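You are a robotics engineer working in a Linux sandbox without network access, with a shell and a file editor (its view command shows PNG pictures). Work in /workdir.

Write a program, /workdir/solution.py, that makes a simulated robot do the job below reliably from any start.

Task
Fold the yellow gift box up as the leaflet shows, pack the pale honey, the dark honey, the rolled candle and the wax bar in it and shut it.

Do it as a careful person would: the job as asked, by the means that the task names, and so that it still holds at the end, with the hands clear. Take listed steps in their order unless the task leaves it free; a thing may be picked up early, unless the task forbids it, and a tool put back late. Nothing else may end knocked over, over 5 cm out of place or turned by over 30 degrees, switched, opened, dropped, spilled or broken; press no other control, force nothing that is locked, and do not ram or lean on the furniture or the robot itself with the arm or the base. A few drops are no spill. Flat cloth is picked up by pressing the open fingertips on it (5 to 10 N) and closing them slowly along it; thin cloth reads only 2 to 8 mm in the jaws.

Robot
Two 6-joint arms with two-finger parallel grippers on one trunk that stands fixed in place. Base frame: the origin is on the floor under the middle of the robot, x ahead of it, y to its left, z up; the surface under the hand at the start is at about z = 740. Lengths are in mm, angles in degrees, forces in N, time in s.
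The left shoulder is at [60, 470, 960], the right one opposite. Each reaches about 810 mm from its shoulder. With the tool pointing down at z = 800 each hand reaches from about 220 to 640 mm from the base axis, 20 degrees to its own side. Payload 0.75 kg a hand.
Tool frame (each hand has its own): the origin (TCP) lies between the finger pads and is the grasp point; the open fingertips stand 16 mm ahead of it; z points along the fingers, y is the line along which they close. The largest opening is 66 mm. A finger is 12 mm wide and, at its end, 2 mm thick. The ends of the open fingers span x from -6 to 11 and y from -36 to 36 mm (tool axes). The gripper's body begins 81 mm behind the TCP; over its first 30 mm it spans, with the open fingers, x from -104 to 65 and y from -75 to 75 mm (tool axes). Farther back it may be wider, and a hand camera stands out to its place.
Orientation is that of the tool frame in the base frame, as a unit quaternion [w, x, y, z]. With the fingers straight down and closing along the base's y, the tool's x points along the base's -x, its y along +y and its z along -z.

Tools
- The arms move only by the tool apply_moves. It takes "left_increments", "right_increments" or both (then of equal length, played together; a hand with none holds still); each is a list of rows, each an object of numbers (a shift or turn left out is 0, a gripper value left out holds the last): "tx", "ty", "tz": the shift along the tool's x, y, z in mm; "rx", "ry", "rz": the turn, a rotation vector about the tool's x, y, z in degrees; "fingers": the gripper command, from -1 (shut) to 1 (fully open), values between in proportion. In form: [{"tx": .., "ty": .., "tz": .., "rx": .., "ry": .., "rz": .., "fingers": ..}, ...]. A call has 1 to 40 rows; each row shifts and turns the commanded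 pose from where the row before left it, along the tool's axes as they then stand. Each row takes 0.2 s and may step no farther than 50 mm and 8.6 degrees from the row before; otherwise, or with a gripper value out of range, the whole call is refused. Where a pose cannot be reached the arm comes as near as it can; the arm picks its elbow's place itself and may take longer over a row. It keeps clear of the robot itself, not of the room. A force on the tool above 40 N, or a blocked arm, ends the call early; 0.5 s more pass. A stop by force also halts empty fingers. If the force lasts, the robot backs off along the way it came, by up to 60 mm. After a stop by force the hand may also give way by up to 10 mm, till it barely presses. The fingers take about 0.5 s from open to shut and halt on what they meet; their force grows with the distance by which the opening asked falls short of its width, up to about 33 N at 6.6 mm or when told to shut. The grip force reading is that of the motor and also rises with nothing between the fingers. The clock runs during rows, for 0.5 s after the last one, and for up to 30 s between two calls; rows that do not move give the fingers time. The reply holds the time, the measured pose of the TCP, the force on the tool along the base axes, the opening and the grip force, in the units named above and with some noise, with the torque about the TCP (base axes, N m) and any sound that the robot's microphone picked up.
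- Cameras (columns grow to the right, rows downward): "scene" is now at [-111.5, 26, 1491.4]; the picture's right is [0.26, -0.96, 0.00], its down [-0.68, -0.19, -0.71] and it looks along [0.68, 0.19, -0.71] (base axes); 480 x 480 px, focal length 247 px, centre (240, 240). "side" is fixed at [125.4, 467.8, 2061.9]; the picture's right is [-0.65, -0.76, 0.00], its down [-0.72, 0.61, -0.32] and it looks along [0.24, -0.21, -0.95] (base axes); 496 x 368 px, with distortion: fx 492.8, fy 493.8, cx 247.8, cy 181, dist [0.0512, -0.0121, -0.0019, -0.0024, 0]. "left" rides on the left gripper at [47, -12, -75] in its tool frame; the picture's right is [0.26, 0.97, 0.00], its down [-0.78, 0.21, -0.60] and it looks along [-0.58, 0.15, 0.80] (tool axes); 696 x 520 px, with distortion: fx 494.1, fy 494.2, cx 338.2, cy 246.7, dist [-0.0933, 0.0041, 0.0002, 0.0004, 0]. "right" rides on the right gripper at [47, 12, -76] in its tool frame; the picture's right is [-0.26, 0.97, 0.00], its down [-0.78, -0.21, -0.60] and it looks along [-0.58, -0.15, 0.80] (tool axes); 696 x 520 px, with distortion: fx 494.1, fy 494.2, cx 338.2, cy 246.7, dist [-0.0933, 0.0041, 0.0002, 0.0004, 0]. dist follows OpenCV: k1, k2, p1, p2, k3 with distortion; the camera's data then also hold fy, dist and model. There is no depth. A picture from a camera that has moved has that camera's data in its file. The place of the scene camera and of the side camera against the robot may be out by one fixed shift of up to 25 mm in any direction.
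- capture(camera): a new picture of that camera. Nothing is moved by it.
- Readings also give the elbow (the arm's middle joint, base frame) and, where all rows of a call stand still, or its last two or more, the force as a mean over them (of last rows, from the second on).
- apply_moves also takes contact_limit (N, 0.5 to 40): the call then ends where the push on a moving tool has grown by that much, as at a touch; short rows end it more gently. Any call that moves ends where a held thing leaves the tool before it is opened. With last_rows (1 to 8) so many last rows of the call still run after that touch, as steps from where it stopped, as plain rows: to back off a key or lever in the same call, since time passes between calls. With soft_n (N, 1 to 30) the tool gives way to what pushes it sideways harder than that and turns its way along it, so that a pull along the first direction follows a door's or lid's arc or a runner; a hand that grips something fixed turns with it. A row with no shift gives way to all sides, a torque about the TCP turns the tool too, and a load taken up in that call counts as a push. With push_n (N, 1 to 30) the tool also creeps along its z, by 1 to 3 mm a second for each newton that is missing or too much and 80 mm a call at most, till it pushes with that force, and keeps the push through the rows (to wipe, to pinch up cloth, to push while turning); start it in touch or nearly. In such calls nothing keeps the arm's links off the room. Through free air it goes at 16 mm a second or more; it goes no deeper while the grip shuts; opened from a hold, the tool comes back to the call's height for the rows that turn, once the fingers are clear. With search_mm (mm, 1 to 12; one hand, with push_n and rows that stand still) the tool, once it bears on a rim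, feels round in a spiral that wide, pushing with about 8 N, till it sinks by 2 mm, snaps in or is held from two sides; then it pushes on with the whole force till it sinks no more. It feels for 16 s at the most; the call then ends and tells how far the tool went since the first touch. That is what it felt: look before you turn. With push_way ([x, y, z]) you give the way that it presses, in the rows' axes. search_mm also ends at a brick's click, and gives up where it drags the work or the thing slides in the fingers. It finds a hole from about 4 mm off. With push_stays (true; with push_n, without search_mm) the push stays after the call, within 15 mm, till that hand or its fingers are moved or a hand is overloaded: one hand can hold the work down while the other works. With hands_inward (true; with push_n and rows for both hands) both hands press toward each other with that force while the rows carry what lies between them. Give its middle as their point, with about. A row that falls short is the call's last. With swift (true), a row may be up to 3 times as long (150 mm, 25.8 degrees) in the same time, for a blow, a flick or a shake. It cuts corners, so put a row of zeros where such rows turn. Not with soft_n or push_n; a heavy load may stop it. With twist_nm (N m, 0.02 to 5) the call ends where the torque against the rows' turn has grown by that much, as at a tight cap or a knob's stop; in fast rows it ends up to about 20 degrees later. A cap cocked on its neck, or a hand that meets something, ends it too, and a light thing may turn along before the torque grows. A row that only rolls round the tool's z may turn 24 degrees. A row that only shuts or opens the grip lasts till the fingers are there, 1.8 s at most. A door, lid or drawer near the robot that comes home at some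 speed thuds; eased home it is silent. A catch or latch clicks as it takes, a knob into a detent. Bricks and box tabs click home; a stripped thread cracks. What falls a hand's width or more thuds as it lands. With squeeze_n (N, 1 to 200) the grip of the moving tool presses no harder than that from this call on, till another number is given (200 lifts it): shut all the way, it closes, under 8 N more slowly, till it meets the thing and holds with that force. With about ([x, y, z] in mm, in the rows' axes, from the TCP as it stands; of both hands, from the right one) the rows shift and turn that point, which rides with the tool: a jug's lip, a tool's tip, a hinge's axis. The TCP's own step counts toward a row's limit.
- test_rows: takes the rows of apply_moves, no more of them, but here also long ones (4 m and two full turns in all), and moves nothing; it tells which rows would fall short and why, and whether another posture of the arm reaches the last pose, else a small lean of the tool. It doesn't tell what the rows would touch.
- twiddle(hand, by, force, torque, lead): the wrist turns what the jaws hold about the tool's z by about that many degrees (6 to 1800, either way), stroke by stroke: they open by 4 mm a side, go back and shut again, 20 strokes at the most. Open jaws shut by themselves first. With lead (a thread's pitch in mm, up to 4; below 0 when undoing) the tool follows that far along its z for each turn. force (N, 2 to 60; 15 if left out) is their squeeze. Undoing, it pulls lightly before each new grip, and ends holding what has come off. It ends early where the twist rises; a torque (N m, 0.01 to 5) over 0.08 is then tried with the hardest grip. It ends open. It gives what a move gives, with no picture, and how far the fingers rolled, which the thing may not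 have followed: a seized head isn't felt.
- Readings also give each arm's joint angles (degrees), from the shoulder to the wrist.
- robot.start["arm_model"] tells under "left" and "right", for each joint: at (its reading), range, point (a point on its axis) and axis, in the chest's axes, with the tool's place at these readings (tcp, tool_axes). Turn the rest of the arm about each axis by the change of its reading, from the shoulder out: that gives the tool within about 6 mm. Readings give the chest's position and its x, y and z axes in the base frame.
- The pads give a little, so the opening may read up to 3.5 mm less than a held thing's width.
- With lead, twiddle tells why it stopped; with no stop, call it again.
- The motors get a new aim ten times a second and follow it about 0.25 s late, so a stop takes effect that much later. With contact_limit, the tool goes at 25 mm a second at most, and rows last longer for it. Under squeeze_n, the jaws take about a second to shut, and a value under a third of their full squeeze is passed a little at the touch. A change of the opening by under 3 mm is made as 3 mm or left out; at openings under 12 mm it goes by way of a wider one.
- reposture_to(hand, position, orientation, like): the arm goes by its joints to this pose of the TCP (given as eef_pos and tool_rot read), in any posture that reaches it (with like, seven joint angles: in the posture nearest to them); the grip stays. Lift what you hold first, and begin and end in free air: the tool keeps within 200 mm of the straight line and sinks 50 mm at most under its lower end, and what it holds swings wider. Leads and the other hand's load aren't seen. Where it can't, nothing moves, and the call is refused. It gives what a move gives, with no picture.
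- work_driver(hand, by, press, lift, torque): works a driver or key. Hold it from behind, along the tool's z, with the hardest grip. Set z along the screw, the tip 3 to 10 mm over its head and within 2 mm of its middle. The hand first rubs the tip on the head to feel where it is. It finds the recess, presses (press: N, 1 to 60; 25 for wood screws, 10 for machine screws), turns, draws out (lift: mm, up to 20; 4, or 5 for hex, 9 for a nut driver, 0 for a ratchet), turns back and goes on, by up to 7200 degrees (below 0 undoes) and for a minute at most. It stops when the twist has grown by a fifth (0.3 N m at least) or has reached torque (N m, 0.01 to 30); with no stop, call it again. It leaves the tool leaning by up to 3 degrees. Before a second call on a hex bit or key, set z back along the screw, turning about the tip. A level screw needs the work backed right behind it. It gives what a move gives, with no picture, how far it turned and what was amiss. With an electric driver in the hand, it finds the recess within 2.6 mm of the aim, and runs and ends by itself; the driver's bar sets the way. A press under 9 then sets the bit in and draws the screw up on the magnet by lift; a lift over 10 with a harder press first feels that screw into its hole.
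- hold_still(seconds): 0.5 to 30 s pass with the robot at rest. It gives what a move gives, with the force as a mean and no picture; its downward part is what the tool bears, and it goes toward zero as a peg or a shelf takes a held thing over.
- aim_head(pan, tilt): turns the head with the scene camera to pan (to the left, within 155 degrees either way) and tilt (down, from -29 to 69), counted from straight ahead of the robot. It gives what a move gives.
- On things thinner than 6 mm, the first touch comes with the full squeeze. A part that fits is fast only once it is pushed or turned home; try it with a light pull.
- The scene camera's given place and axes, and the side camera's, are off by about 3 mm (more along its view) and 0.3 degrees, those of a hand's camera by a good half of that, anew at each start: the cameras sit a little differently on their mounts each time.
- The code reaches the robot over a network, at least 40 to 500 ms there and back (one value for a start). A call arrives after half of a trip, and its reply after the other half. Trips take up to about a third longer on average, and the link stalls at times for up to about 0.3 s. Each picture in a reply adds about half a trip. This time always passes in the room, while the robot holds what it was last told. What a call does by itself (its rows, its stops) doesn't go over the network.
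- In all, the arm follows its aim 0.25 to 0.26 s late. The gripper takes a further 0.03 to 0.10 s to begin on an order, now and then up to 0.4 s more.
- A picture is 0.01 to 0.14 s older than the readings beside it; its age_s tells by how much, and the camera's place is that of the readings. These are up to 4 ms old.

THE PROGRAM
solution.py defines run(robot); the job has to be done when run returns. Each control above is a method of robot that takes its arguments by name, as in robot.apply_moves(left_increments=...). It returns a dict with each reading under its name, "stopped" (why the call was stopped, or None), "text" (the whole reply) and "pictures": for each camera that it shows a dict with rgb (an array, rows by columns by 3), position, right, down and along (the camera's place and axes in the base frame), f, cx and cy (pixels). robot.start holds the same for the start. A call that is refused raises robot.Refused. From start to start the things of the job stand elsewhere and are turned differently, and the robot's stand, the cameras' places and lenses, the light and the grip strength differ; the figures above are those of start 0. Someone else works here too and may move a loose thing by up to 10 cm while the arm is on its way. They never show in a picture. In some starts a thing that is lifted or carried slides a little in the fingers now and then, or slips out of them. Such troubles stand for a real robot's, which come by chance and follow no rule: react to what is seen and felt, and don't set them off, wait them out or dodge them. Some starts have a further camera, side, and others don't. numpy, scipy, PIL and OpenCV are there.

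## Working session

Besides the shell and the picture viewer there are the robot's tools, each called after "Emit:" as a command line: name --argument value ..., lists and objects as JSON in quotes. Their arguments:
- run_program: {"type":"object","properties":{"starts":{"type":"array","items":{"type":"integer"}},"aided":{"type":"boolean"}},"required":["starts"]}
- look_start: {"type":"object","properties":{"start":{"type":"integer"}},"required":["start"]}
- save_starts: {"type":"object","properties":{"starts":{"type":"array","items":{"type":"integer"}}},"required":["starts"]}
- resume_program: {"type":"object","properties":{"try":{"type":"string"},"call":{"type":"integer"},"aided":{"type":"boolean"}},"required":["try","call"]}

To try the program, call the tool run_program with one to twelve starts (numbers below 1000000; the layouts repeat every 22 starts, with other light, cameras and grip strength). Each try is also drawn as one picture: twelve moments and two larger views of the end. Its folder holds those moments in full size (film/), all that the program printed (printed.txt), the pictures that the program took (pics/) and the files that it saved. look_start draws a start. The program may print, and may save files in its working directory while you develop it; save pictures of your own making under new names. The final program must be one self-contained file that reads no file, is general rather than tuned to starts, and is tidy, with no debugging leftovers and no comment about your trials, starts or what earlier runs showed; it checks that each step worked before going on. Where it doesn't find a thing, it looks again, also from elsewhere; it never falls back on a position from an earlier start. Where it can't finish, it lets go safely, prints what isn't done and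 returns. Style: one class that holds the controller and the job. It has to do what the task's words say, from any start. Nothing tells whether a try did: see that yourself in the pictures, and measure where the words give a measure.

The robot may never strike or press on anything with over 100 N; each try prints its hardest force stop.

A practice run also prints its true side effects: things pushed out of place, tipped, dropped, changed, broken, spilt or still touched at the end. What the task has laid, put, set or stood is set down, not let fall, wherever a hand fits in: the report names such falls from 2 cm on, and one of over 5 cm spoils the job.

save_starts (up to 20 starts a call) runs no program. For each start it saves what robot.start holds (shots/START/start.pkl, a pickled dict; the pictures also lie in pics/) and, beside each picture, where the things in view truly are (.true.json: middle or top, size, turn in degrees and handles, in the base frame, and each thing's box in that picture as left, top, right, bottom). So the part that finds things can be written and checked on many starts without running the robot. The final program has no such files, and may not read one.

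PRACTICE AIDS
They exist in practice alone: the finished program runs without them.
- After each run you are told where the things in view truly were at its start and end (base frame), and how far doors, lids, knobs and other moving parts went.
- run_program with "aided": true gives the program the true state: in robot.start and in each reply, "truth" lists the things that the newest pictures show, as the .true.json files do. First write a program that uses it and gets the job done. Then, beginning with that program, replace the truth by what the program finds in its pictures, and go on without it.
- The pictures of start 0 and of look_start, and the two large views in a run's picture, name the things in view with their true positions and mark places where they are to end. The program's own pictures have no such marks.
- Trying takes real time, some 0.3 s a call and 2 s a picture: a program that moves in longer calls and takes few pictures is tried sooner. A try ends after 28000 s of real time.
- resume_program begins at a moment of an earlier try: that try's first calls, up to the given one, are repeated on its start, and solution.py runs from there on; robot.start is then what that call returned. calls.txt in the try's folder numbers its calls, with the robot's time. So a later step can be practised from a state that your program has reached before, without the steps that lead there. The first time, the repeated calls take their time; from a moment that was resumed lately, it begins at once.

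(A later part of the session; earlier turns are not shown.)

```bash
cd /workdir && cat src/6_job.py
```

```text
    # ------------------------------------------------------------ moving the box

    def merits(self, stage, places):
        """How much leeway and room (up to 30) a stage has with the box at each of these places."""
        table = self.room.table
        merits = np.minimum(-(places[:, :2] @ table[:, :2].T + table[:, 2]).max(1) - 35, 30)
        for hand, group in stage.groups:
            poses = on_table(places[merits > -10])[:, None]
            spare = np.max([leeway(getattr(self, hand), poses @ path, bend)[0] for path in group for bend in (1, -1)], 0)
            merits[merits > -10] = np.minimum(merits[merits > -10], 2 * spare)
        room = clearance(self.room, apply(on_table(places[merits > -10]), stage.room)).min(1)
        merits[merits > -10] = np.minimum(merits[merits > -10], room * 30 / stage.enough)
        return merits

    def better_place(self, name, grips):
        """A clearly better place for a stage, to which one of the grips can take the box; else its present place."""
        needs = STAGES[name]
        transport = stage([[[grip] for grip in grips]], [box_corners(self.expected)], enough=8)

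        def best(places, count):
            merits = self.merits(needs, places) - .02 * norm((places - self.place) * (1, 1, 3))
            order = np.argsort(-merits)[:200]
            ways = np.linspace(self.place, places[order], 5)[1:].reshape(-1, 3)
            merits = merits[order] + np.minimum(self.merits(transport, ways).reshape(4, -1).min(0) - 8, 0)
            return places[order[np.argsort(-merits)[:count]]], merits.max()

        coarse, _ = best(lattice(range(260, 560, 20), range(160, 640, 20), range(-70, 71, 10)), 5)
        fine, merit = best((coarse[:, None] + lattice(range(-15, 16, 5), range(-15, 16, 5), range(-6, 7, 2))).reshape(-1, 3), 1)
        return fine[0] if merit > 1.25 * self.merits(needs, self.place[None])[0] else self.place

    def way_to(self, place):
        return invert(self.box) @ on_table(np.linspace(self.place, place, 7))

    def steer(self):
        """Slides the flat blank, under two fingertips, to where its back wall can be raised."""
        for _ in range(4):
            self.look()
            grips = [steering_grip(), steering_grip() @ FLIP]
            place = self.better_place("back wall", grips)
            if (place == self.place).all():
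                return
            paths = [self.way_to(place) @ grip for grip in grips]
            path = paths[self.choose(*paths)[0]]
            self.approach([shift(z=6) @ path[0], *path], 57)
            self.go(path[0], step=2)
            self.press(18)
            self.go(path[1:], step=8, angle=2, push=-18 * Z)
            self.go([shift(z=6) @ path[-1], shift(z=40) @ path[-1]], step=10)
            self.state.update(zip(STATE, place))

    def take_front_wall(self, path):
        """Shuts the fingers on the front wall, which may lean out, and draws it upright to the path's beginning."""
        leaning = shift(.5 * min(self.state["front"] - 86, 0)) @ path[0]
        self.approach([leaning, *path], 40, [leaning @ shift(z=-20)])
        self.go([blend(leaning, path[0], part) for part in (.3, .6, 1, 1)], (40, 10, 0), squeeze_n=200)
        self.pinch()
        self.state["front"] = 85

    def carry(self, name):
        """Takes the box by its front wall to a good place for a stage."""
        for _ in range(3):
            grips = [carrying_grip(), carrying_grip() @ FLIP]
            place = self.better_place(name, grips)
            if (place == self.place).all():
                return
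            paths = [self.way_to(place) @ grip for grip in grips]
            path = paths[self.choose(*paths)[0]]
            self.take_front_wall(path)
            self.go([*shift(z=1) @ path, path[-1]], step=12, angle=3)
            self.grip(30)
            self.go(path[-1] @ shift(z=-40))
            self.state.update(zip(STATE, place))
            self.look()

    # ------------------------------------------------------------ folding

    def require(self, crease, least):
        self.look()
        if self.state[crease] < least:
            raise RuntimeError(f"the crease {crease} stands at {self.state[crease]:.0f} degrees only")

    def pry_ear(self, end):
        """One fingertip pins the flat wall; the other bites the edge of its left ear and bends it up from the table."""
        span = 8.5 + 52.7 * cos(self.state[EAR[end], 1])
        self.approach([prying_pose(end, 8, -2, 66)] + [prying_pose(end, 2, lean, 61) for lean in range(0, 47, 5)], 66)
        self.changes = {(EAR[end], 1): 26}
        self.go(prying_pose(end, CARD, -2, 66), step=2)
        self.press(23)
        self.go([prying_pose(end, 2.5, -2, width) for width in np.interp(range(1, 7), (0, 3), (66, span))], 46,
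                push=(0, -2, -23), squeeze_n=6.5)
        self.go([prying_pose(end, 2.5, lean, span - lean ** 2 / 400) for lean in np.r_[0, np.linspace(2, 47, 13)]],
                push=(0, -3, -26))
        self.go([prying_pose(end, 3, 46, span - 5)] * 2)
        self.go([prying_pose(end, *key) for key in ((4, 45, 60), (7, 42, 66), (10, 36, 66), (14, 30, 66))], (56, 66, 66),
                angle=7, late=True, squeeze_n=200)
        self.go([prying_pose(end, 30, 15, 66), prying_pose(end, 60, 0, 66)])
        self.require((EAR[end], 1), 19)

    def raise_wall(self, end):
        """Swings a wall far past upright by its left ear, so that it stays upright; the back wall also moves the box on."""
        wall, ear = WALL[end], (EAR[end], 1)
        if self.state[wall] > 77:
            return
        if self.state[wall] < 20 and self.state[ear] < 19:
            self.pry_ear(end)
        rising = wall_path(end, self.state[wall] * (self.state[wall] > 6), 120)
        self.changes = {wall: 85, ear: 4}
        place = self.better_place("front wall", rising[-1:]) if end > 0 else self.place
        way = self.way_to(place)
        path = [*rising, *(shift(z=3) @ way[1:-1] @ rising[-1] if (place != self.place).any() else []),
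                *way[-1] @ wall_path(end, 120, 154)]
        self.approach([shift(z=-1) @ path[0], *path], 56, [shift(0, 22, -1) @ path[0], shift(0, 11, -1) @ path[0]])
        self.go([path[0]] * 5, (56, 0), squeeze_n=200)
        self.pinch()
        self.go(path, step=15, angle=3)
        self.state.update(zip(STATE, place))
        self.wait(4)
        self.go([shift(z=-1) @ wall_pose(end, 120, -10), wall_pose(end, 92, 0)], angle=3)
        self.grip(30)
        self.go(wall_pose(end, 92, 0) @ shift(z=-60))
        self.require(wall, 77)

    def sweep_ear(self, end, side, keys, offset):
        """Pushes an ear in through rows of `ear_pose` and lets it come back.

        The pinning finger must not slide, so each piece of the path begins where the hand has really got to.
        """
        release = np.array([(*keys[-1, :3], width) for width in np.linspace(66, 8, 9)])
        self.go(shift(*offset) @ [shift(z=4), SAME] @ ear_pose(end, side, *keys[0]), step=3)
        self.press(13)
        extra = 0
        for piece, force in [(keys[first:first + 5], 13) for first in range(0, len(keys) - 1, 4)] + [(release, 9)]:
            if piece is release:
                self.wait(3)
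            poses = np.array([ear_pose(end, side, *key) for key in piece[1:]])
            self.go(shift(*offset) @ poses, piece[:, 3], angle=3, push=-(force + extra) * Z, squeeze_n=20)
            offset, extra = (self.reached() - poses[-1])[:3, 3], np.clip(extra + .4 * (force - self.load), -8, 8)
            self.arm.q = posture_for(self.arm, self.box @ shift(*offset) @ poses[-1], self.arm.q)
        self.go(shift(z=5) @ self.aimed())

    def fold_ear(self, end, side):
        """The back wall gives way more, so its ears get a second push from nearer by."""
        ear = EAR[end], side
        if self.state[ear] > 65:
            return
        keys = ear_stages(end, 8)
        path = [ear_pose(end, side, *key) for key in keys]
        self.approach([shift(z=6) @ path[0], *path], 66, [path[0] @ shift(z=-40)])
        self.changes = {WALL[end]: 70, ear: 86}
        self.sweep_ear(end, side, keys, np.zeros(3))
        if end > 0:
            self.sweep_ear(end, side, between([(*keys[-1, :3], 8), keys[-1]], 8), np.array([1.5, -18 * side, 0]))
        self.require(ear, 65)

    def rock(self, side):
        """Rolls the box over a side wall, which stays behind on the table, so that this wall stands up half way."""
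        if self.state["outer", side] > 33:
            return
        grip = rocking_grip(side, 88)
        path = [rocked(side, roll) @ rocking_grip(side, 90) for roll in np.linspace(0, 92, 13)]
        self.take_front_wall([grip, *path])
        self.changes = {("outer", side): 44}
        self.go(path, angle=4)
        self.wait(2)
        self.go(path[::-1], angle=6)
        self.go([grip] * 3, 30)
        self.go(grip @ shift(z=-60))
        self.require(("outer", side), 33)

    def seat_back(self):
        """Sets the back wall upright by its left ear, which brings the back ears down on the base."""
        grip = back_ear_grip(1, self.state["back"], self.state["back ear", 1])
        path = [grip, back_ear_grip(1, 92, 90), shift(z=-1) @ back_ear_grip(1, 93, 90)]
        self.approach(path, 34)
        self.pinch()
        self.changes = {"back": 84, ("outer", 1): 37}
        self.go(path[1:], step=5, angle=3)
        self.go(back_ear_grip(1, 89, 88))
        self.grip(30)
        self.go(self.aimed() @ shift(z=-60))
        self.require("back", 78)

    def stroke(self, side, *keys):
        """Moves through key rows of `side_pose`, and comes to rest at each."""
        for rows in np.linspace(keys[:-1], keys[1:], 7, axis=1):
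            self.go([side_pose(side, *row) for row in rows[1:]], abs(rows[:, 3]), angle=6, late=True)

    def curl(self, side):
        """The fingers walk over the inner wall, holding it down in turn, until they straddle it and can bend it in."""
        self.stroke(side, (48, 74, -43, 24), (48, 69, -20, 26), (48, 68, 15, 26), (48, 68, 15, 0), (48, 68, -28, 0),
                    (48, 68, -28, -64), (48, 67, 12, -64), (44, 65, 10, -45), (38, 54, 4, -43), (36, 44, 0, -39))
        self.state.update(zip(STATE, apply(self.box, -20 * side * Y)[:2]))

    def seat_tabs(self, side):
        """Pinches the inner wall to the outer one and draws it down by leaning the hand inward."""
        self.stroke(side, (56, 44, 0, -39), (68, 33, 0, -27), (66, 18, 0, -29), (74, 18, 2, -22), (80, 20, 6, -15),
                    (85, 21, 6, -9), (88, 21, 0, -4), (90, 20, 0, 0))
        for lean in 11, 16, 21, 25:
            self.go(side_pose(side, 90 - .3 * lean, 18, -lean), angle=2)
            if self.clicked:
                break
        way_out = [(70, 90, 0, -40)] if self.clicked else [(45, 50, 0, -62), (45, 62, -28, -62), (70, 110, -28, -62)]
        self.stroke(side, (90 - .3 * lean, 18, -lean, 0), (70, 24, 0, -40), *way_out)

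    def lock_side(self, side):
        """Raises a side wall, rolls its inner half over the ears and pushes it home until its tabs click."""
        creases = [(name, side) for name in ("outer", "top", "inner")]
        if creases[0] in self.locked:
            return
        path = side_path(side, *(self.state[crease] for crease in creases))
        rest = [side_pose(side, 60, 60, lean) for lean in range(-60, 25, 10)] + [side_pose(side, 90, 20, 0)]
        self.approach(path + rest, 32, [path[0] @ shift(z=-25)])
        self.pinch()
        self.changes = dict.fromkeys(creases, UPRIGHT)
        self.go(path[1:], angle=4)
        self.go([side_pose(side, *key) for key in ((53, 90, -59, 3), (52, 87, -57, 6), (51, 83, -53, 14), (49, 79, -48, 20),
                                                   (48, 74, -43, 24))], (0, 0, 0, 14, 20, 24))
        self.curl(side)
        self.clicked = False
        self.seat_tabs(side)
        if not self.clicked:
            raise RuntimeError("the tabs of the side wall didn't click")
        self.locked.update(creases + [(ear, side) for ear in EAR.values()])
        self.state.update(dict.fromkeys(self.locked, UPRIGHT))
        self.changes = {}
        self.look()

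    def square_side(self, side):
        """Presses the top of a locked side wall flat."""
        self.approach([side_pose(side, 87, 76, 0)], 0)
        self.go(side_pose(side, 87, 66, 0), step=2)
        self.press(20)
        self.go([side_pose(side, 87, 72, 0), side_pose(side, 87, 100, 0)])

    # ------------------------------------------------------------ packing

    def grip_merits(self, arm, name, poses):
        """How much leeway and room (up to 25) an arm has when it takes a thing in each of these poses of the base frame."""
        others = {other: place for other, place in self.room.goods.items() if other != name}
        room = SimpleNamespace(leaflet=self.room.leaflet, board=None, goods=others)
        spare = leeway(arm, np.stack([poses, shift(z=80) @ poses], -3), 1)[0]
        return np.minimum(np.minimum(spare, 2 * clearance(room, apply(poses, HAND_CORNERS)).min(-1)), 25) + .02 * spare

    def grips_on(self, arm, name):
        """The left hand has to hold a thing as it goes into the box; the right hand is free."""
        leans = [GOODS[name].lean] if arm is self.left else range(10, 41, 10)
        step = 10 if name != "wax bar" else 180 if arm is self.left else 90
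        return np.array([goods_grip(name, 0 * X, heading, lean) for heading, lean in lattice(range(0, 360, step), leans)])

    def best_grip(self, arm, name):
        grips = self.grips_on(arm, name)
        merits = self.grip_merits(arm, name, standing(self.room.goods[name]) @ grips)
        return merits.max(), grips[merits.argmax()]

    def take(self, name):
        """Looks where a thing is now, lifts it, and gives the hand's pose on it."""
        self.look_at_goods(list(self.room.goods), [name], self.room.goods[name])
        merit, grip = self.best_grip(self.arm, name)
        if merit < 2:
            raise RuntimeError(f"the {self.arm.name} hand can't get at the {name}")
        pose = invert(self.box) @ standing(self.room.goods[name]) @ grip
        self.approach([pose], 66)
        self.grip(0, squeeze=15)
        if self.width < GOODS[name].width - 7:
            raise RuntimeError(f"the fingers missed the {name}")
        self.arm.took_at = self.box @ pose
        self.go(shift(z=45) @ pose)
        return grip

    def set_down(self, pose):
        self.go(shift(z=6) @ pose)
        self.settle()
        self.go(pose, step=3)
        if self.width < 15:
            raise RuntimeError("a thing has slipped out of the fingers")
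        self.grip(self.width + 8)
        self.arm.took_at = None
        self.go(shift(z=75) @ pose)

    def put(self, pose):
        """Stands what the hand holds outside the box; the pose is the hand's, in the base frame."""
        self.travel(self.choose([shift(z=45) @ invert(self.box) @ pose])[1], height=65)
        self.set_down(invert(self.box) @ pose)

    def bring_nearer(self, name):
        """The right hand stands a thing on a free spot of the table, turned so that the left hand can take it."""
        self.park()
        with self.using(self.right):
            grip = self.take(name)
            spots = lattice(range(280, 560, 20), range(-140, 240, 20), [TABLE_Z])
            table = self.room.table
            spots = spots[(clearance(self.room, spots) > 42) & (norm(spots[:, :2] - self.place[:2]) > 230)
                          & ((spots[:, :2] @ table[:, :2].T + table[:, 2]).max(1) < -40)]
            if not len(spots):
                raise RuntimeError("there is no free spot between the hands")
            poses = on_table([(x, y, yaw) for x, y, _ in spots for yaw in range(0, 360, 20)])
            merits = np.minimum(self.grip_merits(self.right, name, poses @ grip),
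                                self.grip_merits(self.left, name, poses[:, None] @ self.grips_on(self.left, name)).max(1))
            best = poses[merits.argmax()]
            self.put(best @ grip)
            self.room.goods[name] = np.r_[best[:2, 3], atan2(best[1, 0], best[0, 0]), 0]
            self.park()

    def pack(self, name):
        if name not in self.room.goods:
            return
        if self.best_grip(self.left, name)[0] < 8:
            self.bring_nearer(name)
        self.take(name)
        path = packing_path(name)
        self.travel(self.choose(path)[1], height=65)
        self.go(path[1:-1])
        self.set_down(path[-1])
        del self.room.goods[name]
        self.look()

    # ------------------------------------------------------------ the lid

    def hold_box(self):
        """The right hand bears on the right wall, so that the box doesn't tip while the lid's flaps are folded."""
        if self.holding is not None:
            return
        with self.using(self.right):
            pose = holding_pose(HOLDING[self.choose(*([holding_pose(heading)] for heading in HOLDING))[0]])
            self.holding = self.box @ holding_path(pose)
            self.approach([shift(z=8) @ pose], 0, holding_path(pose))
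            self.go(pose, step=2)
            for force in range(16, 41, 6):
                self.press(force)
                if self.load > 14:
                    break
        self.look()

    def free_box(self):
        if self.holding is None:
            return
        with self.using(self.right):
            path, self.holding = invert(self.box) @ self.holding, None
            self.go([self.reached(), shift(z=10) @ self.reached(), *shift(z=5) @ path[::-1]])
            self.park()

    def fold_wing(self, side):
        wing = "wing", side
        if self.state[wing] > 86:
            return
        self.hold_box()
        path = [wing_pose(side, angle, self.state["lid"]) for angle in np.linspace(self.state[wing], 164, 33)]
        self.approach(path, 30)
        self.pinch()
        self.changes = {wing: 95}
        self.go(path[1:])
        self.wait(3)
        self.go([wing_pose(side, angle, self.state["lid"]) for angle in np.linspace(164, 94, 12)])
        self.grip(20)
        self.require(wing, 86)

    def fold_tuck(self):
        if self.state["tuck"] > 45:
            return
        self.hold_box()
        lid, angles = self.state["lid"], np.linspace(self.state["tuck"], 100, 21)
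        paths = sum((either_way([tuck_pose(angle, slant, lid) for angle in angles]) for slant in (0, 25, -25)), [])
        path = np.array(paths[self.choose(*paths)[0]])
        self.approach(path, 30)
        self.pinch()
        self.changes = {"tuck": 56}
        self.go(path)
        self.wait(3)
        self.go(path[angles > 56][::-1])
        self.grip(20)
        self.go(self.aimed() @ shift(z=-40))
        self.require("tuck", 45)

    def shut_lid(self):
        """Curls the tuck flap in, leads it behind the front wall and pushes the lid down."""
        self.free_box()
        self.look()
        if self.state["lid"] > 75 and self.state["tuck"] > 80:
            return
        poses, widths = closing_path(self.state["tuck"], 7)
        lean = atan2(poses[-1][0, 2], -poses[-1][2, 2])
        for lid, lean, width in between([(66, lean, widths[-1]), (70, lean - 8, 66), (82, -2, 66), (89, -8, 66)], 7)[1:]:
            poses.append(lid_pose(lid, lean, width))
            widths.append(width)
        path = either_way(poses)[self.choose(*either_way(poses))[0]]
        self.approach(path, widths[0])
        self.changes = {"lid": 86, "tuck": 92}
        for first in range(0, len(path) - 1, 7):
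            self.go(path[first + 1:first + 8], widths[first:first + 8], late=True)
        self.state.update(zip(STATE, apply(self.box, 12 * X)[:2]))
        self.require("lid", 75)
        if self.state["tuck"] < 80:
            raise RuntimeError("the tuck flap is outside the front wall")

    def press_lid(self):
        self.approach([hand_pose((-45, 0, 90))], 0)
        self.changes = {"lid": 90}
        self.go(hand_pose((-45, 0, 65)), step=3)
        self.go(hand_pose((-45, 0, 90)))
        self.require("lid", 87)

    # ------------------------------------------------------------ the whole job

    def let_go(self):
        """Puts back what a hand carries, frees both hands from the box and lifts them clear."""
        for arm in self.left, self.right:
            with self.using(arm):
                if arm.took_at is not None and self.width > 15:
                    self.put(arm.took_at)
                elif arm is self.right and self.holding is not None:
                    self.free_box()
                elif self.reached()[2, 3] < self.headroom:
                    self.grip(66 if len(self.room.goods) == len(GOODS) else max(30, self.width))
                    self.go(shift(z=10) @ self.reached() @ shift(z=-30))
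                arm.took_at = None
                self.park()

    def insist(self, step, *arguments):
        """Does a step; after trouble it lets go, looks at the box again and tries anew."""
        for attempt in range(ATTEMPTS):
            try:
                if attempt and step != self.survey:
                    self.let_go()
                    self.look()
                return step(*arguments)
            except RuntimeError:
                if attempt == ATTEMPTS - 1:
                    raise

    def plan(self):
        return {
            "finding the things": [(self.survey,)],
            "the front and back walls": [(self.steer,), (self.raise_wall, 1), (self.raise_wall, -1)],
            "the ears": [(self.carry, "ears")] + [(self.fold_ear, end, side) for end in (-1, 1) for side in (-1, 1)],
            "the outer side walls": [(self.carry, "rocking"), (self.rock, -1), (self.rock, 1)],
            "the inner side walls": [(self.carry, "sides"), (self.seat_back,), (self.lock_side, 1), (self.lock_side, -1),
                                     (self.square_side, -1), (self.square_side, 1)],
            "packing": [(self.look,), (self.carry, "packing")] + [(self.pack, name) for name in GOODS],
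            "the lid's flaps": [(self.carry, "lid"), (self.fold_wing, -1), (self.fold_wing, 1), (self.fold_tuck,)],
            "shutting the lid": [(self.shut_lid,), (self.press_lid,)]}

    def run(self):
        plan = self.plan()
        try:
            for part in list(plan):
                for step in plan[part]:
                    self.insist(*step)
                del plan[part]
        except RuntimeError as trouble:
            print(f"Stopped, because {trouble}. Not done: {', '.join(plan)}.")
            with suppress(RuntimeError):
                self.let_go()


def run(robot):
    GiftBoxJob(robot).run()
```

```bash
cd /workdir && cat src/1_geometry.py src/2_grips.py
```

```text
"""Folds the yellow gift box, packs the honey, the candle and the wax in it and shuts it.

Lengths are in mm, angles in degrees and forces in N. A pose is a 4 x 4 matrix, and a hand's pose is that of
the point between its fingertips. The box frame lies on the table under the middle of the box's base, with x
toward the lid and y to the left; `side` is 1 on the box's left and -1 on its right, `end` is 1 at its back
and -1 at its front.
"""
import re
from contextlib import contextmanager, suppress
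from types import SimpleNamespace

import cv2
import numpy as np
from scipy.optimize import linear_sum_assignment
from scipy.spatial import ConvexHull
from scipy.spatial.transform import Rotation

# ---------------------------------------------------------------- rigid motions

X, Y, Z = np.eye(3)
SAME = np.eye(4)


def sin(angle):
    return np.sin(np.radians(angle))


def cos(angle):
    return np.cos(np.radians(angle))


def atan2(y, x):
    return np.degrees(np.arctan2(y, x))


def acos(value):
    return np.degrees(np.arccos(np.clip(value, -1, 1)))


def wrap(angle):
    return (angle + 180) % 360 - 180


def norm(vectors):
    return np.linalg.norm(vectors, axis=-1)


def unit(vectors):
    return np.asarray(vectors, float) / np.maximum(norm(vectors), 1e-9)[..., None]


def frame(axes, origin):
    pose = np.eye(4)
    pose[:3, :3], pose[:3, 3] = axes, origin
    return pose


def shift(x=0., y=0., z=0.):
    return frame(np.eye(3), (x, y, z))


def turn(axis, angle, pivot=(0, 0, 0)):
    axes = cv2.Rodrigues(unit(axis) * np.radians(angle))[0]
    return frame(axes, pivot - axes @ pivot)


def spin(index, angles):
    """Rotation matrices about one coordinate axis, for any array of angles."""
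    axes = np.zeros(np.shape(angles) + (3, 3))
    i, j = (index + 1) % 3, (index + 2) % 3
    axes[..., index, index] = 1
    axes[..., i, i] = axes[..., j, j] = cos(angles)
    axes[..., j, i] = sin(angles)
    axes[..., i, j] = -axes[..., j, i]
    return axes


def invert(pose):
    return frame(pose[:3, :3].T, -pose[:3, :3].T @ pose[:3, 3])


def apply(poses, points):
    points = np.asarray(points, float)
    origins = poses[..., None, :3, 3] if points.ndim > 1 else poses[..., :3, 3]
    return points @ np.swapaxes(poses[..., :3, :3], -1, -2) + origins


def difference(start, goal):
    """The shift and the rotation vector that lead from one pose to another, in the axes of the first."""
    step = invert(start) @ goal
    return step[:3, 3], Rotation.from_matrix(step[:3, :3]).as_rotvec(degrees=True)


def nudge(offset, rotation):
    return shift(*offset) @ turn(rotation, norm(rotation))


def blend(start, goal, part):
    offset, rotation = difference(start, goal)
    return start @ nudge(offset * part, rotation * part)


def hand_pose(tip, along=-Z, jaws=Y):
    """The fingers point `along` and close along `jaws`."""
    z = unit(along)
    x = unit(np.cross(jaws, z))
    return frame(np.c_[x, np.cross(z, x), z], tip)


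def between(keys, count):
    """Rows of numbers that run through the key rows, with `count` steps from each to the next."""
    keys = np.array(keys, float)
    return np.vstack([keys[:1]] + [np.linspace(a, b, count + 1)[1:] for a, b in zip(keys, keys[1:])])


def lattice(*axes):
    return np.stack(np.meshgrid(*axes, indexing="ij"), -1).reshape(-1, len(axes)).astype(float)


TABLE_Z = 740.
FLIP = turn(Z, 180)


def on_table(places):
    """The poses of places (x, y, yaw) on the table."""
    places = np.asarray(places, float)
    poses = np.zeros(places.shape[:-1] + (4, 4))
    poses[..., :3, :3] = spin(2, places[..., 2])
    poses[..., :2, 3] = places[..., :2]
    poses[..., 2:, 3] = TABLE_Z, 1
    return poses


# ---------------------------------------------------------------- the arms

MOVING_JOINTS = [0, 1, 3, 4, 5, 6]
UPPER_ARM, FOREARM, HAND = np.array([59.55, 0, 300]), 300., 199.8
TIP = shift(4, 0, 16)
RESTING = np.array([0., 0, 90, 0, 90, 0])
# The joints' give: degrees of sag for each N m of weight, degrees lost to friction (at rest and for each N m),
# and N m for each degree under a push.
SAG = np.array([0, .166, .134, .6, .4, 0])
FRICTION = np.array([.21, .63, .46, .2, .29, .31])
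LOAD_FRICTION = np.array([0, .083, 0, .107, .18, 0])
STIFFNESS = np.array([2.5, 4.2, 7, .8, 2.5, .5])
# How far the readings may be off: six joint zeros, the shoulder's place, the camera's place and its turn.
ERROR_SPREAD = np.r_[[3.] * 6, 8, 8, 3, [2.] * 3, [.2] * 3]
# Corners of the fingers, their rail, the motor mount, the camera and the wrist.
HAND_CORNERS = np.vstack([lattice((-6, 6), (-36, 36), (0,)), lattice((-9, 9), (-44, 44), (-28,)),
                          lattice((-29, 21), (-75, 75), (-97, -127)), lattice((-108,), (-28, 28), (-97, -135)),
                          lattice((61,), (-35, 0, 35), (-78, -125)), lattice((-39, 31), (-40, 40), (-240,))])


def chain(arm, q):
    """The TCP's pose at these joint angles, a point on each joint's axis, and the axes."""
    waist = spin(2, arm.sign * q[0])
    upper = waist @ spin(1, q[1])
    fore = upper @ spin(1, q[2])
    rolled = fore @ spin(2, arm.sign * q[3])
    tool = rolled @ spin(1, q[4]) @ spin(2, arm.sign * q[5])
    elbow = arm.shoulder + upper @ UPPER_ARM
    wrist = elbow + fore[:, 2] * FOREARM
    points = [arm.shoulder, arm.shoulder, elbow, elbow + fore[:, 2] * 200, wrist, wrist + tool[:, 2] * 105]
    axes = [arm.sign * Z, waist[:, 1], waist[:, 1], arm.sign * fore[:, 2], rolled[:, 1], arm.sign * tool[:, 2]]
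    return frame(tool, wrist + tool[:, 2] * HAND), np.array(points), np.array(axes)


def joints_for(arm, tcp, bend):
    """Joint angles for any array of TCP poses, with the wrist bent forward (1) or back (-1)."""
    wrist = tcp[..., :3, 3] - tcp[..., :3, 2] * HAND - arm.shoulder
    span, upper, offset = norm(wrist), norm(UPPER_ARM), atan2(UPPER_ARM[0], UPPER_ARM[2])
    waist = atan2(wrist[..., 1], wrist[..., 0])
    shoulder = (atan2(norm(wrist[..., :2]), wrist[..., 2]) - offset
                - acos((upper ** 2 + span ** 2 - FOREARM ** 2) / (2 * upper * span)))
    elbow = 180 + offset - acos((upper ** 2 + FOREARM ** 2 - span ** 2) / (2 * upper * FOREARM))
    rest = spin(1, -shoulder - elbow) @ spin(2, -waist) @ tcp[..., :3, :3]
    roll, pitch = atan2(bend * rest[..., 1, 2], bend * rest[..., 0, 2]), bend * acos(rest[..., 2, 2])
    rest = spin(1, -pitch) @ spin(2, -roll) @ rest
    twist = atan2(rest[..., 1, 0], rest[..., 0, 0])
    return np.stack([arm.sign * waist, shoulder, elbow, arm.sign * roll, pitch, arm.sign * twist], -1)


def nearest_joints(arm, tcp, like):
    options = [like + wrap(joints_for(arm, tcp, bend) - like) for bend in (1, -1)]
    return min(options, key=lambda q: np.abs(q - like).sum())


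def tip_at(arm, q):
    """Where the fingertips truly are when the motors read q."""
    return shift(*arm.errors[6:9]) @ chain(arm, q + arm.errors[:6])[0] @ TIP


def posture_for(arm, pose, like):
    """What the motors have to read for the fingertips to be at the pose."""
    tcp = shift(*-arm.errors[6:9]) @ pose @ invert(TIP)
    return nearest_joints(arm, tcp, like + arm.errors[:6]) - arm.errors[:6]


def leeway(arm, paths, bend):
    """How many degrees the joints keep from their ends and from stretched postures along each path."""
    q = joints_for(arm, shift(*-arm.errors[6:9]) @ paths @ invert(TIP), bend)
    q = np.unwrap(q, period=360, axis=-2) - arm.errors[:6]
    spare = np.concatenate([q - arm.limits[:, 0], arm.limits[:, 1] - q, abs(q[..., 4:5]) - 4, q[..., 2:3] - 20], -1)
    return spare.min((-1, -2)), q[..., 0, :]


def weight_torques(arm, q):
    tcp, points, axes = chain(arm, q)
    middles = points[1:5] + (points[2:] - points[1:5]) * np.array([[.7], [.55], [.5], [.5]])
    middles = np.vstack([middles, apply(tcp, [-12, 0, -110])])
    weights = np.outer([.8, .32, .41, .12, .7], -9.81e-3 * Z)
    return np.array([0] + [axes[j] @ np.cross(middles[j - 1:] - points[j], weights[j - 1:]).sum(0) for j in range(1, 6)])


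# ---------------------------------------------------------------- the box

CARD = 2.8


def blank_panels():
    """Each panel of the flat blank: its parent, a point on its crease, the crease's direction and its outline."""
    def mirrored(*half):
        return list(half) + [(x, -y) for x, y in half[::-1]]

    panels = {
        "base": (None, (0, 0), Z, mirrored((-56.5, 93.3), (56.5, 93.3))),
        "front": ("base", (-56.5, 0), Y, mirrored((-56.5, 90), (-119.3, 90))),
        "back": ("base", (56.5, 0), -Y, mirrored((56.5, 90), (119.5, 90))),
        "lid": ("back", (119.5, 0), -Y, mirrored((119.5, 82), (229.2, 82))),
        "tuck": ("lid", (229.2, 0), -Y,
                 mirrored((229.2, 78.2), (265, 78.2), (273.1, 76.7), (280.4, 72.2), (285.3, 65.6), (287.6, 55.2)))}
    ear = np.array([(59.8, 90), (117.3, 90), (115.8, 117.2), (102.3, 142.7), (64.3, 142.7), (60, 138.5)])
    wing = [(122.8, 82), (123.9, 91), (127.7, 100), (134.3, 109.6), (143.8, 118.9), (157.5, 129.3), (169.2, 136.4),
            (204.3, 136.4), (223.6, 82)]
    flaps = [("front ear", "front", ear * (-1, 1)), ("back ear", "back", ear), ("wing", "lid", wing),
             ("outer", "base", [(-58.2, 93.3), (58.2, 93.3), (58.2, 156.3), (-58.2, 156.3)]),
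             ("top", "outer", [(-54, 156.3), (54, 156.3), (54, 163.2), (-54, 163.2)]),
             ("inner", "top", [(-53.9, 163.2), (53.9, 163.2), (51, 224.4), (-51, 224.4)])]
    for side in (1, -1):
        for name, parent, outline in flaps:
            outline = np.array(outline) * (1, side)
            panels[name, side] = (parent if parent in panels else (parent, side), outline[0], side * X, outline)
    for name, (parent, pivot, axis, outline) in panels.items():
        outline = np.array(outline, float)
        outline = outline[::int(np.sign(cv2.contourArea(outline.astype(np.float32), True)))]
        outward = unit((np.roll(outline, -1, 0) - outline) @ [[0, -1], [1, 0]])
        panels[name] = SimpleNamespace(parent=parent, pivot=np.r_[pivot, CARD / 2], axis=axis, outward=outward,
                                       corners=np.c_[outline, np.full(len(outline), CARD / 2)],
                                       reach=(outline * outward).sum(1))
        panels[name].moved_by = [name] + (panels[parent].moved_by if parent else [])
    return panels


PANELS = blank_panels()
CREASES = list(PANELS)[1:]
STATE = ["x", "y", "yaw"] + CREASES
MOVED_BY = np.array([[key not in PANELS or key in panel.moved_by for key in STATE] for panel in PANELS.values()])


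def edge_samples():
    """Rows of panel number, x, y, outward x, outward y, and whether the card is cut (1) or slotted (2) there."""
    rows = []
    for number, (name, panel) in enumerate(PANELS.items()):
        for start, stop, outward in zip(panel.corners[:, :2], np.roll(panel.corners[:, :2], -1, 0), panel.outward):
            count = max(1, int(norm(stop - start) / 5))
            for point in start + np.outer((np.arange(count) + .5) / count, stop - start):
                creased = any((other.outward @ (point + .3 * outward) < other.reach).all() for other in PANELS.values())
                notch = name == "front" and abs(point[1]) < 13 and not creased
                tab = abs(point[1]) > 224 and 17 < abs(point[0]) < 43
                if not notch and not tab:
                    rows.append([number, *point, *outward, not creased])
    for end, side, x, wall in lattice((1, -1), (1, -1), (21, 25, 30, 35, 39), (1, -1)):
        rows.append([0, end * x, side * (87 - 2.3 * wall), 0, side * wall, 2])
    return np.array(rows, float)


EDGES = edge_samples()
EDGE_PANEL = EDGES[:, 0].astype(int)


def folded(name, angles):
    """Takes points of the flat blank to where they are in the box frame when the creases stand at these angles."""
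    panel = PANELS[name]
    return SAME if name == "base" else folded(panel.parent, angles) @ turn(panel.axis, angles.get(name, 0), panel.pivot)


def panel_poses(state):
    poses = {"base": on_table([state["x"], state["y"], state["yaw"]])}
    for name in CREASES:
        panel = PANELS[name]
        poses[name] = poses[panel.parent] @ turn(panel.axis, state[name], panel.pivot)
    return np.array(list(poses.values()))


def box_corners(angles):
    return np.vstack([apply(folded(name, angles), panel.corners) for name, panel in PANELS.items()])


# ---------------------------------------------------------------- the hand's ways round the box, in the box frame

WALL = {1: "back", -1: "front"}
EAR = {1: "back ear", -1: "front ear"}
UPRIGHT = 89.3
HOLDING = (93, 86, 100)
EARS_IN = {"front": 85, "back": 72, **{(ear, side): 80 for ear in EAR.values() for side in (1, -1)}}
TRAY = {crease: UPRIGHT for crease in CREASES if "lid" not in PANELS[crease].moved_by}


def drum(radius, heights):
    return np.array([(radius * cos(angle), radius * sin(angle), z) for angle, z in lattice(range(0, 360, 15), heights)])


# Each thing's yellow part, its width, where it is gripped, how far the hand leans, and its place in the box.
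GOODS = {"pale honey": SimpleNamespace(solid=drum(19.3, (30, 39)), width=40, grip=(3, 0, 20), lean=36, slot=(25, -40)),
         "dark honey": SimpleNamespace(solid=drum(19.3, (30, 39)), width=40, grip=(3, 0, 20), lean=36, slot=(25, 11)),
         "rolled candle": SimpleNamespace(solid=drum(16, (0, 34)), width=32, grip=(4, 0, 17), lean=25, slot=(-9, -15)),
         "wax bar": SimpleNamespace(solid=lattice((-21.5, 21.5), (-12.5, 12.5), (0, 20)), width=26, grip=(0, 0, 6), lean=27,
                                    slot=(3, 48))}


def steering_grip():
    """Both fingertips on the flat left back ear, 57 mm apart."""
    return hand_pose((88, 116.5, CARD), jaws=(-44, 39, 0))


def carrying_grip():
    return folded("front", {"front": 87}) @ hand_pose((-76.5, 0, CARD / 2), X, Z)


def prying_pose(end, height, lean, width):
    """One fingertip is on the flat wall beside its left ear, and the hand leans about that fingertip."""
    return turn(X, lean, (0, 79.5, height)) @ hand_pose((85 * end, 81.5 + width / 2, height))


def wall_pose(end, wall, ear):
    """Holds the left ear of a wall."""
    pose = hand_pose((98 * end, 122, CARD / 2), (-cos(52) * end, -sin(52), 0), end * Z)
    return folded((EAR[end], 1), {WALL[end]: wall, (EAR[end], 1): ear}) @ pose


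def wall_path(end, start, stop):
    """Swings a wall by its ear, which is bent so that the hand stays above the table."""
    keys = np.array([(0, 48, 0), (20, 42, 0), (40, 33, 0), (60, 22, 0), (80, 8, -1), (100, -5, -2), (120, -15, -2), (154, -24, -2)])
    walls = np.linspace(start, stop, int(abs(stop - start) / 20) + 2)
    ears, drops = (np.interp(walls, keys[:, 0], keys[:, column]) for column in (1, 2))
    return [shift(z=drop) @ wall_pose(end, wall, ear) for wall, ear, drop in zip(walls, ears, drops)]


def ear_pose(end, side, outward, away, roll, width):
    """One fingertip pins the flat side wall while the other sweeps the ear in; the hand leans outward and away."""
    gap, beyond = (44, 38.5) if end > 0 else (42, 41)
    up = unit((-end * sin(away) / cos(away), side * sin(outward) / cos(outward), 1))
    jaws = np.array([end * cos(roll), -side * sin(roll), 0])
    jaws = unit(jaws - Z * (jaws @ up) / up[2])
    pose = hand_pose((end * (56.5 - gap), side * (90 + beyond), CARD) + jaws * width / 2, -up, side * jaws)
    return shift(z=5.2 * abs(pose[2, 0]) + 2 * max(jaws[2], 0)) @ pose


def ear_stages(end, count):
    if end > 0:
        return between([(46, -3, 5, 66), (46, 0, 12, 27), (42, 22, 36, 24), (26, 28, 54, 32), (8, 27, 60, 66)], count)
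    return between([(36, -2, 4, 66), (36, 2, 12, 27), (33, 16, 30, 26), (22, 22, 50, 28), (2, 18, 60, 66)], count)


def rocking_grip(side, angle):
    return folded("front", {"front": angle}) @ hand_pose((-76.5, -20 * side, CARD / 2), (cos(25), side * sin(25), 0), -side * Z)


def rocked(side, roll):
    """The box rolled over the crease of a side wall that lies on the table."""
    return turn(-Y, np.interp(roll, (40, 90), (0, 22)), (-58.2, 0, 0)) @ turn(-side * X, roll, (0, 93.3 * side, CARD / 2))


def back_ear_grip(side, wall, ear):
    pose = hand_pose((100.5, 121 * side, CARD / 2), (-cos(39), -side * sin(39), 0), -side * Z)
    return folded(("back ear", side), {"back": wall, ("back ear", side): ear}) @ pose


def side_pose(side, y, z, lean, width=0):
    """Puts the outer fingertip (the inner one if width is negative) at y and z, the hand leaning outward."""
    return (shift(-8, side * y, z) @ turn(X, -side * lean)
            @ hand_pose((0, -side * width / 2, 5.2 * sin(22)), (sin(22), 0, -cos(22))))


def side_path(side, outer, top, inner):
    """Holds the inner wall, and with it raises the outer wall and begins to roll over it."""
    path = []
    for outer, top, inner in between([(outer, top, inner), (70, 8, 8), (83, 21, 13), (88, 44, 17)], 4):
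        slopes = np.cumsum([outer, top, inner])
        lengths = np.array([63, 6.9, 45])
        path.append(side_pose(side, 93.3 + lengths @ cos(slopes), CARD / 2 + lengths @ sin(slopes), 90 - slopes[2]))
    return path


def goods_grip(name, foot, heading, lean):
    return shift(*foot) @ turn(Z, heading) @ hand_pose(GOODS[name].grip, (sin(lean), 0, -cos(lean)))


def packing_path(name):
    """Comes in over the right wall and down to the thing's place."""
    pose = goods_grip(name, (*GOODS[name].slot, CARD), 0, GOODS[name].lean)
    return [shift(-20, -170 - pose[1, 3], 75) @ pose, shift(-10, 0, 75) @ pose, shift(z=45) @ pose, pose]


def holding_pose(heading):
    """The shut right hand, lying nearly flat, bears on the right wall."""
    return hand_pose((-5, -79, 68), (cos(heading) * sin(70), sin(heading) * sin(70), -cos(70)), Z)


def holding_path(pose):
    back = unit(pose[:3, 2] * (-1, -1, 0))
    return np.array([shift(*280 * back + 130 * Z) @ pose, shift(z=50) @ pose @ shift(z=-100), shift(z=5) @ pose @ shift(z=-70)])


def wing_pose(side, angle, lid=0):
    pose = hand_pose((195.6, 130 * side, CARD / 2), (-cos(18), -side * sin(18), 0), -side * Z)
    return folded(("wing", side), {"back": UPRIGHT, "lid": lid, ("wing", side): angle}) @ pose


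def tuck_pose(angle, slant, lid=0):
    pose = hand_pose((273.2, 0, CARD / 2), (-cos(slant), -sin(slant), 0), Z)
    return folded("tuck", {"back": UPRIGHT, "lid": lid, "tuck": angle}) @ pose


def closing_path(tuck, count):
    """Poses and widths: one finger on the lid and one on the tuck flap curl the flap in and lead it behind the front wall."""
    keys = [(0, tuck - 12, 5, 30, 0), (0, tuck, 10, 30, 0), (12, 70, 25, 15, 0), (16, 90, 38, 4, 0), (18, 108, 42, 0, 0),
            (35, 108, 42, -1, 4), (55, 108, 42, -1, 9), (66, 108, 42, -1, 12)]
    poses, widths = [], []
    for lid, tuck, behind, gap, ahead in between(keys, count):
        angles = {"back": UPRIGHT, "lid": lid, "tuck": tuck}
        on_lid, on_tuck = apply(folded("lid", angles), (229.2 - behind, 0, -gap)), apply(folded("tuck", angles), (267.2, 0, 0))
        jaws = unit(on_lid - on_tuck)
        widths.append(min(66, norm(on_lid - on_tuck)))
        poses.append(shift(ahead) @ hand_pose(on_tuck + jaws * widths[-1] / 2, np.cross(Y, jaws), jaws))
    return poses, widths


def lid_pose(lid, lean, width):
    """The rear fingertip on the lid."""
    spot = apply(folded("lid", {"back": UPRIGHT, "lid": lid}), (187.2, 0, 0)) + 12 * X
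    return shift(*spot) @ turn(Y, -lean) @ hand_pose((-width / 2, 0, 0), jaws=X)


def stage(paths, shapes, helping=(), enough=30):
    """What a stage of the job needs of the box's place: one path of each group in reach, and free room.

    The paths are the left hand's, and `helping` are the right hand's.
    """
    groups = [(hand, np.array(group).reshape(-1, *np.shape(group)[-3:]))
              for hand, some in (("left", paths), ("right", helping)) for group in some]
    room = np.vstack(shapes + [apply(group[0], HAND_CORNERS).reshape(-1, 3) for _, group in groups])
    return SimpleNamespace(groups=groups, room=room[np.unique(room // 15, axis=0, return_index=True)[1]], enough=enough)


def either_way(path):
    return [path, [pose @ FLIP for pose in path]]


def stages():
    def prying(end):
        return [prying_pose(end, 70, 0, 66)] + [prying_pose(end, 2, lean, 61) for lean in (0, 15, 30, 47)]

    carrying = either_way([carrying_grip()])
    flaps_up = {**EARS_IN, ("outer", 1): 44, ("outer", -1): 44}
    return {
        "back wall": stage([prying(1), [shift(0, 22, 0) @ wall_pose(1, 0, 48)] + wall_path(1, 0, 120)],
                           [box_corners({"back": angle}) for angle in (0, 30, 120)], enough=15),
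        "front wall": stage([wall_path(1, 90, 154), prying(-1), [shift(0, 22, 0) @ wall_pose(-1, 0, 48)] + wall_path(-1, 0, 154),
                             carrying], [box_corners({"back": back, "front": front}) for back, front in ((147, 0), (80, 25))]),
        "ears": stage([[ear_pose(end, side, *keys) for keys in ear_stages(end, 3)] for end in (1, -1) for side in (1, -1)]
                      + [carrying], [box_corners(EARS_IN)]),
        "rocking": stage([[rocked(side, roll) @ rocking_grip(side, 90) for roll in range(0, 93, 23)] for side in (1, -1)],
                         [box_corners(EARS_IN)] + [apply(rocked(side, roll), box_corners({**EARS_IN, ("outer", side): roll}))
                                                   for side in (1, -1) for roll in (45, 70, 92)]),
        "sides": stage([side_path(side, 42, 0, 0) + [side_pose(side, 50, 65, lean) for lean in (-40, -20, 0, 15)]
                        + [side_pose(side, 88, 18, lean) for lean in (6, -21)] for side in (1, -1)]
                       + [[back_ear_grip(1, 72, 78), back_ear_grip(1, 92, 90)], carrying], [box_corners(flaps_up)]),
        "packing": stage([packing_path(name) for name in GOODS] + [carrying],
                         [box_corners(TRAY), lattice((-100, -50, 0, 50), (-130, -160), [20])]),
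        "lid": stage([[wing_pose(side, angle) for angle in range(0, 165, 20)] for side in (1, -1)]
                     + [sum((either_way([tuck_pose(angle, slant) for angle in range(0, 101, 10)]) for slant in (0, 25, -25)), []),
                        either_way(closing_path(56, 1)[0] + [lid_pose(89, -8, 66)]), carrying], [box_corners(TRAY)],
                     helping=[[[holding_pose(heading)] for heading in HOLDING]])}


STAGES = stages()
```

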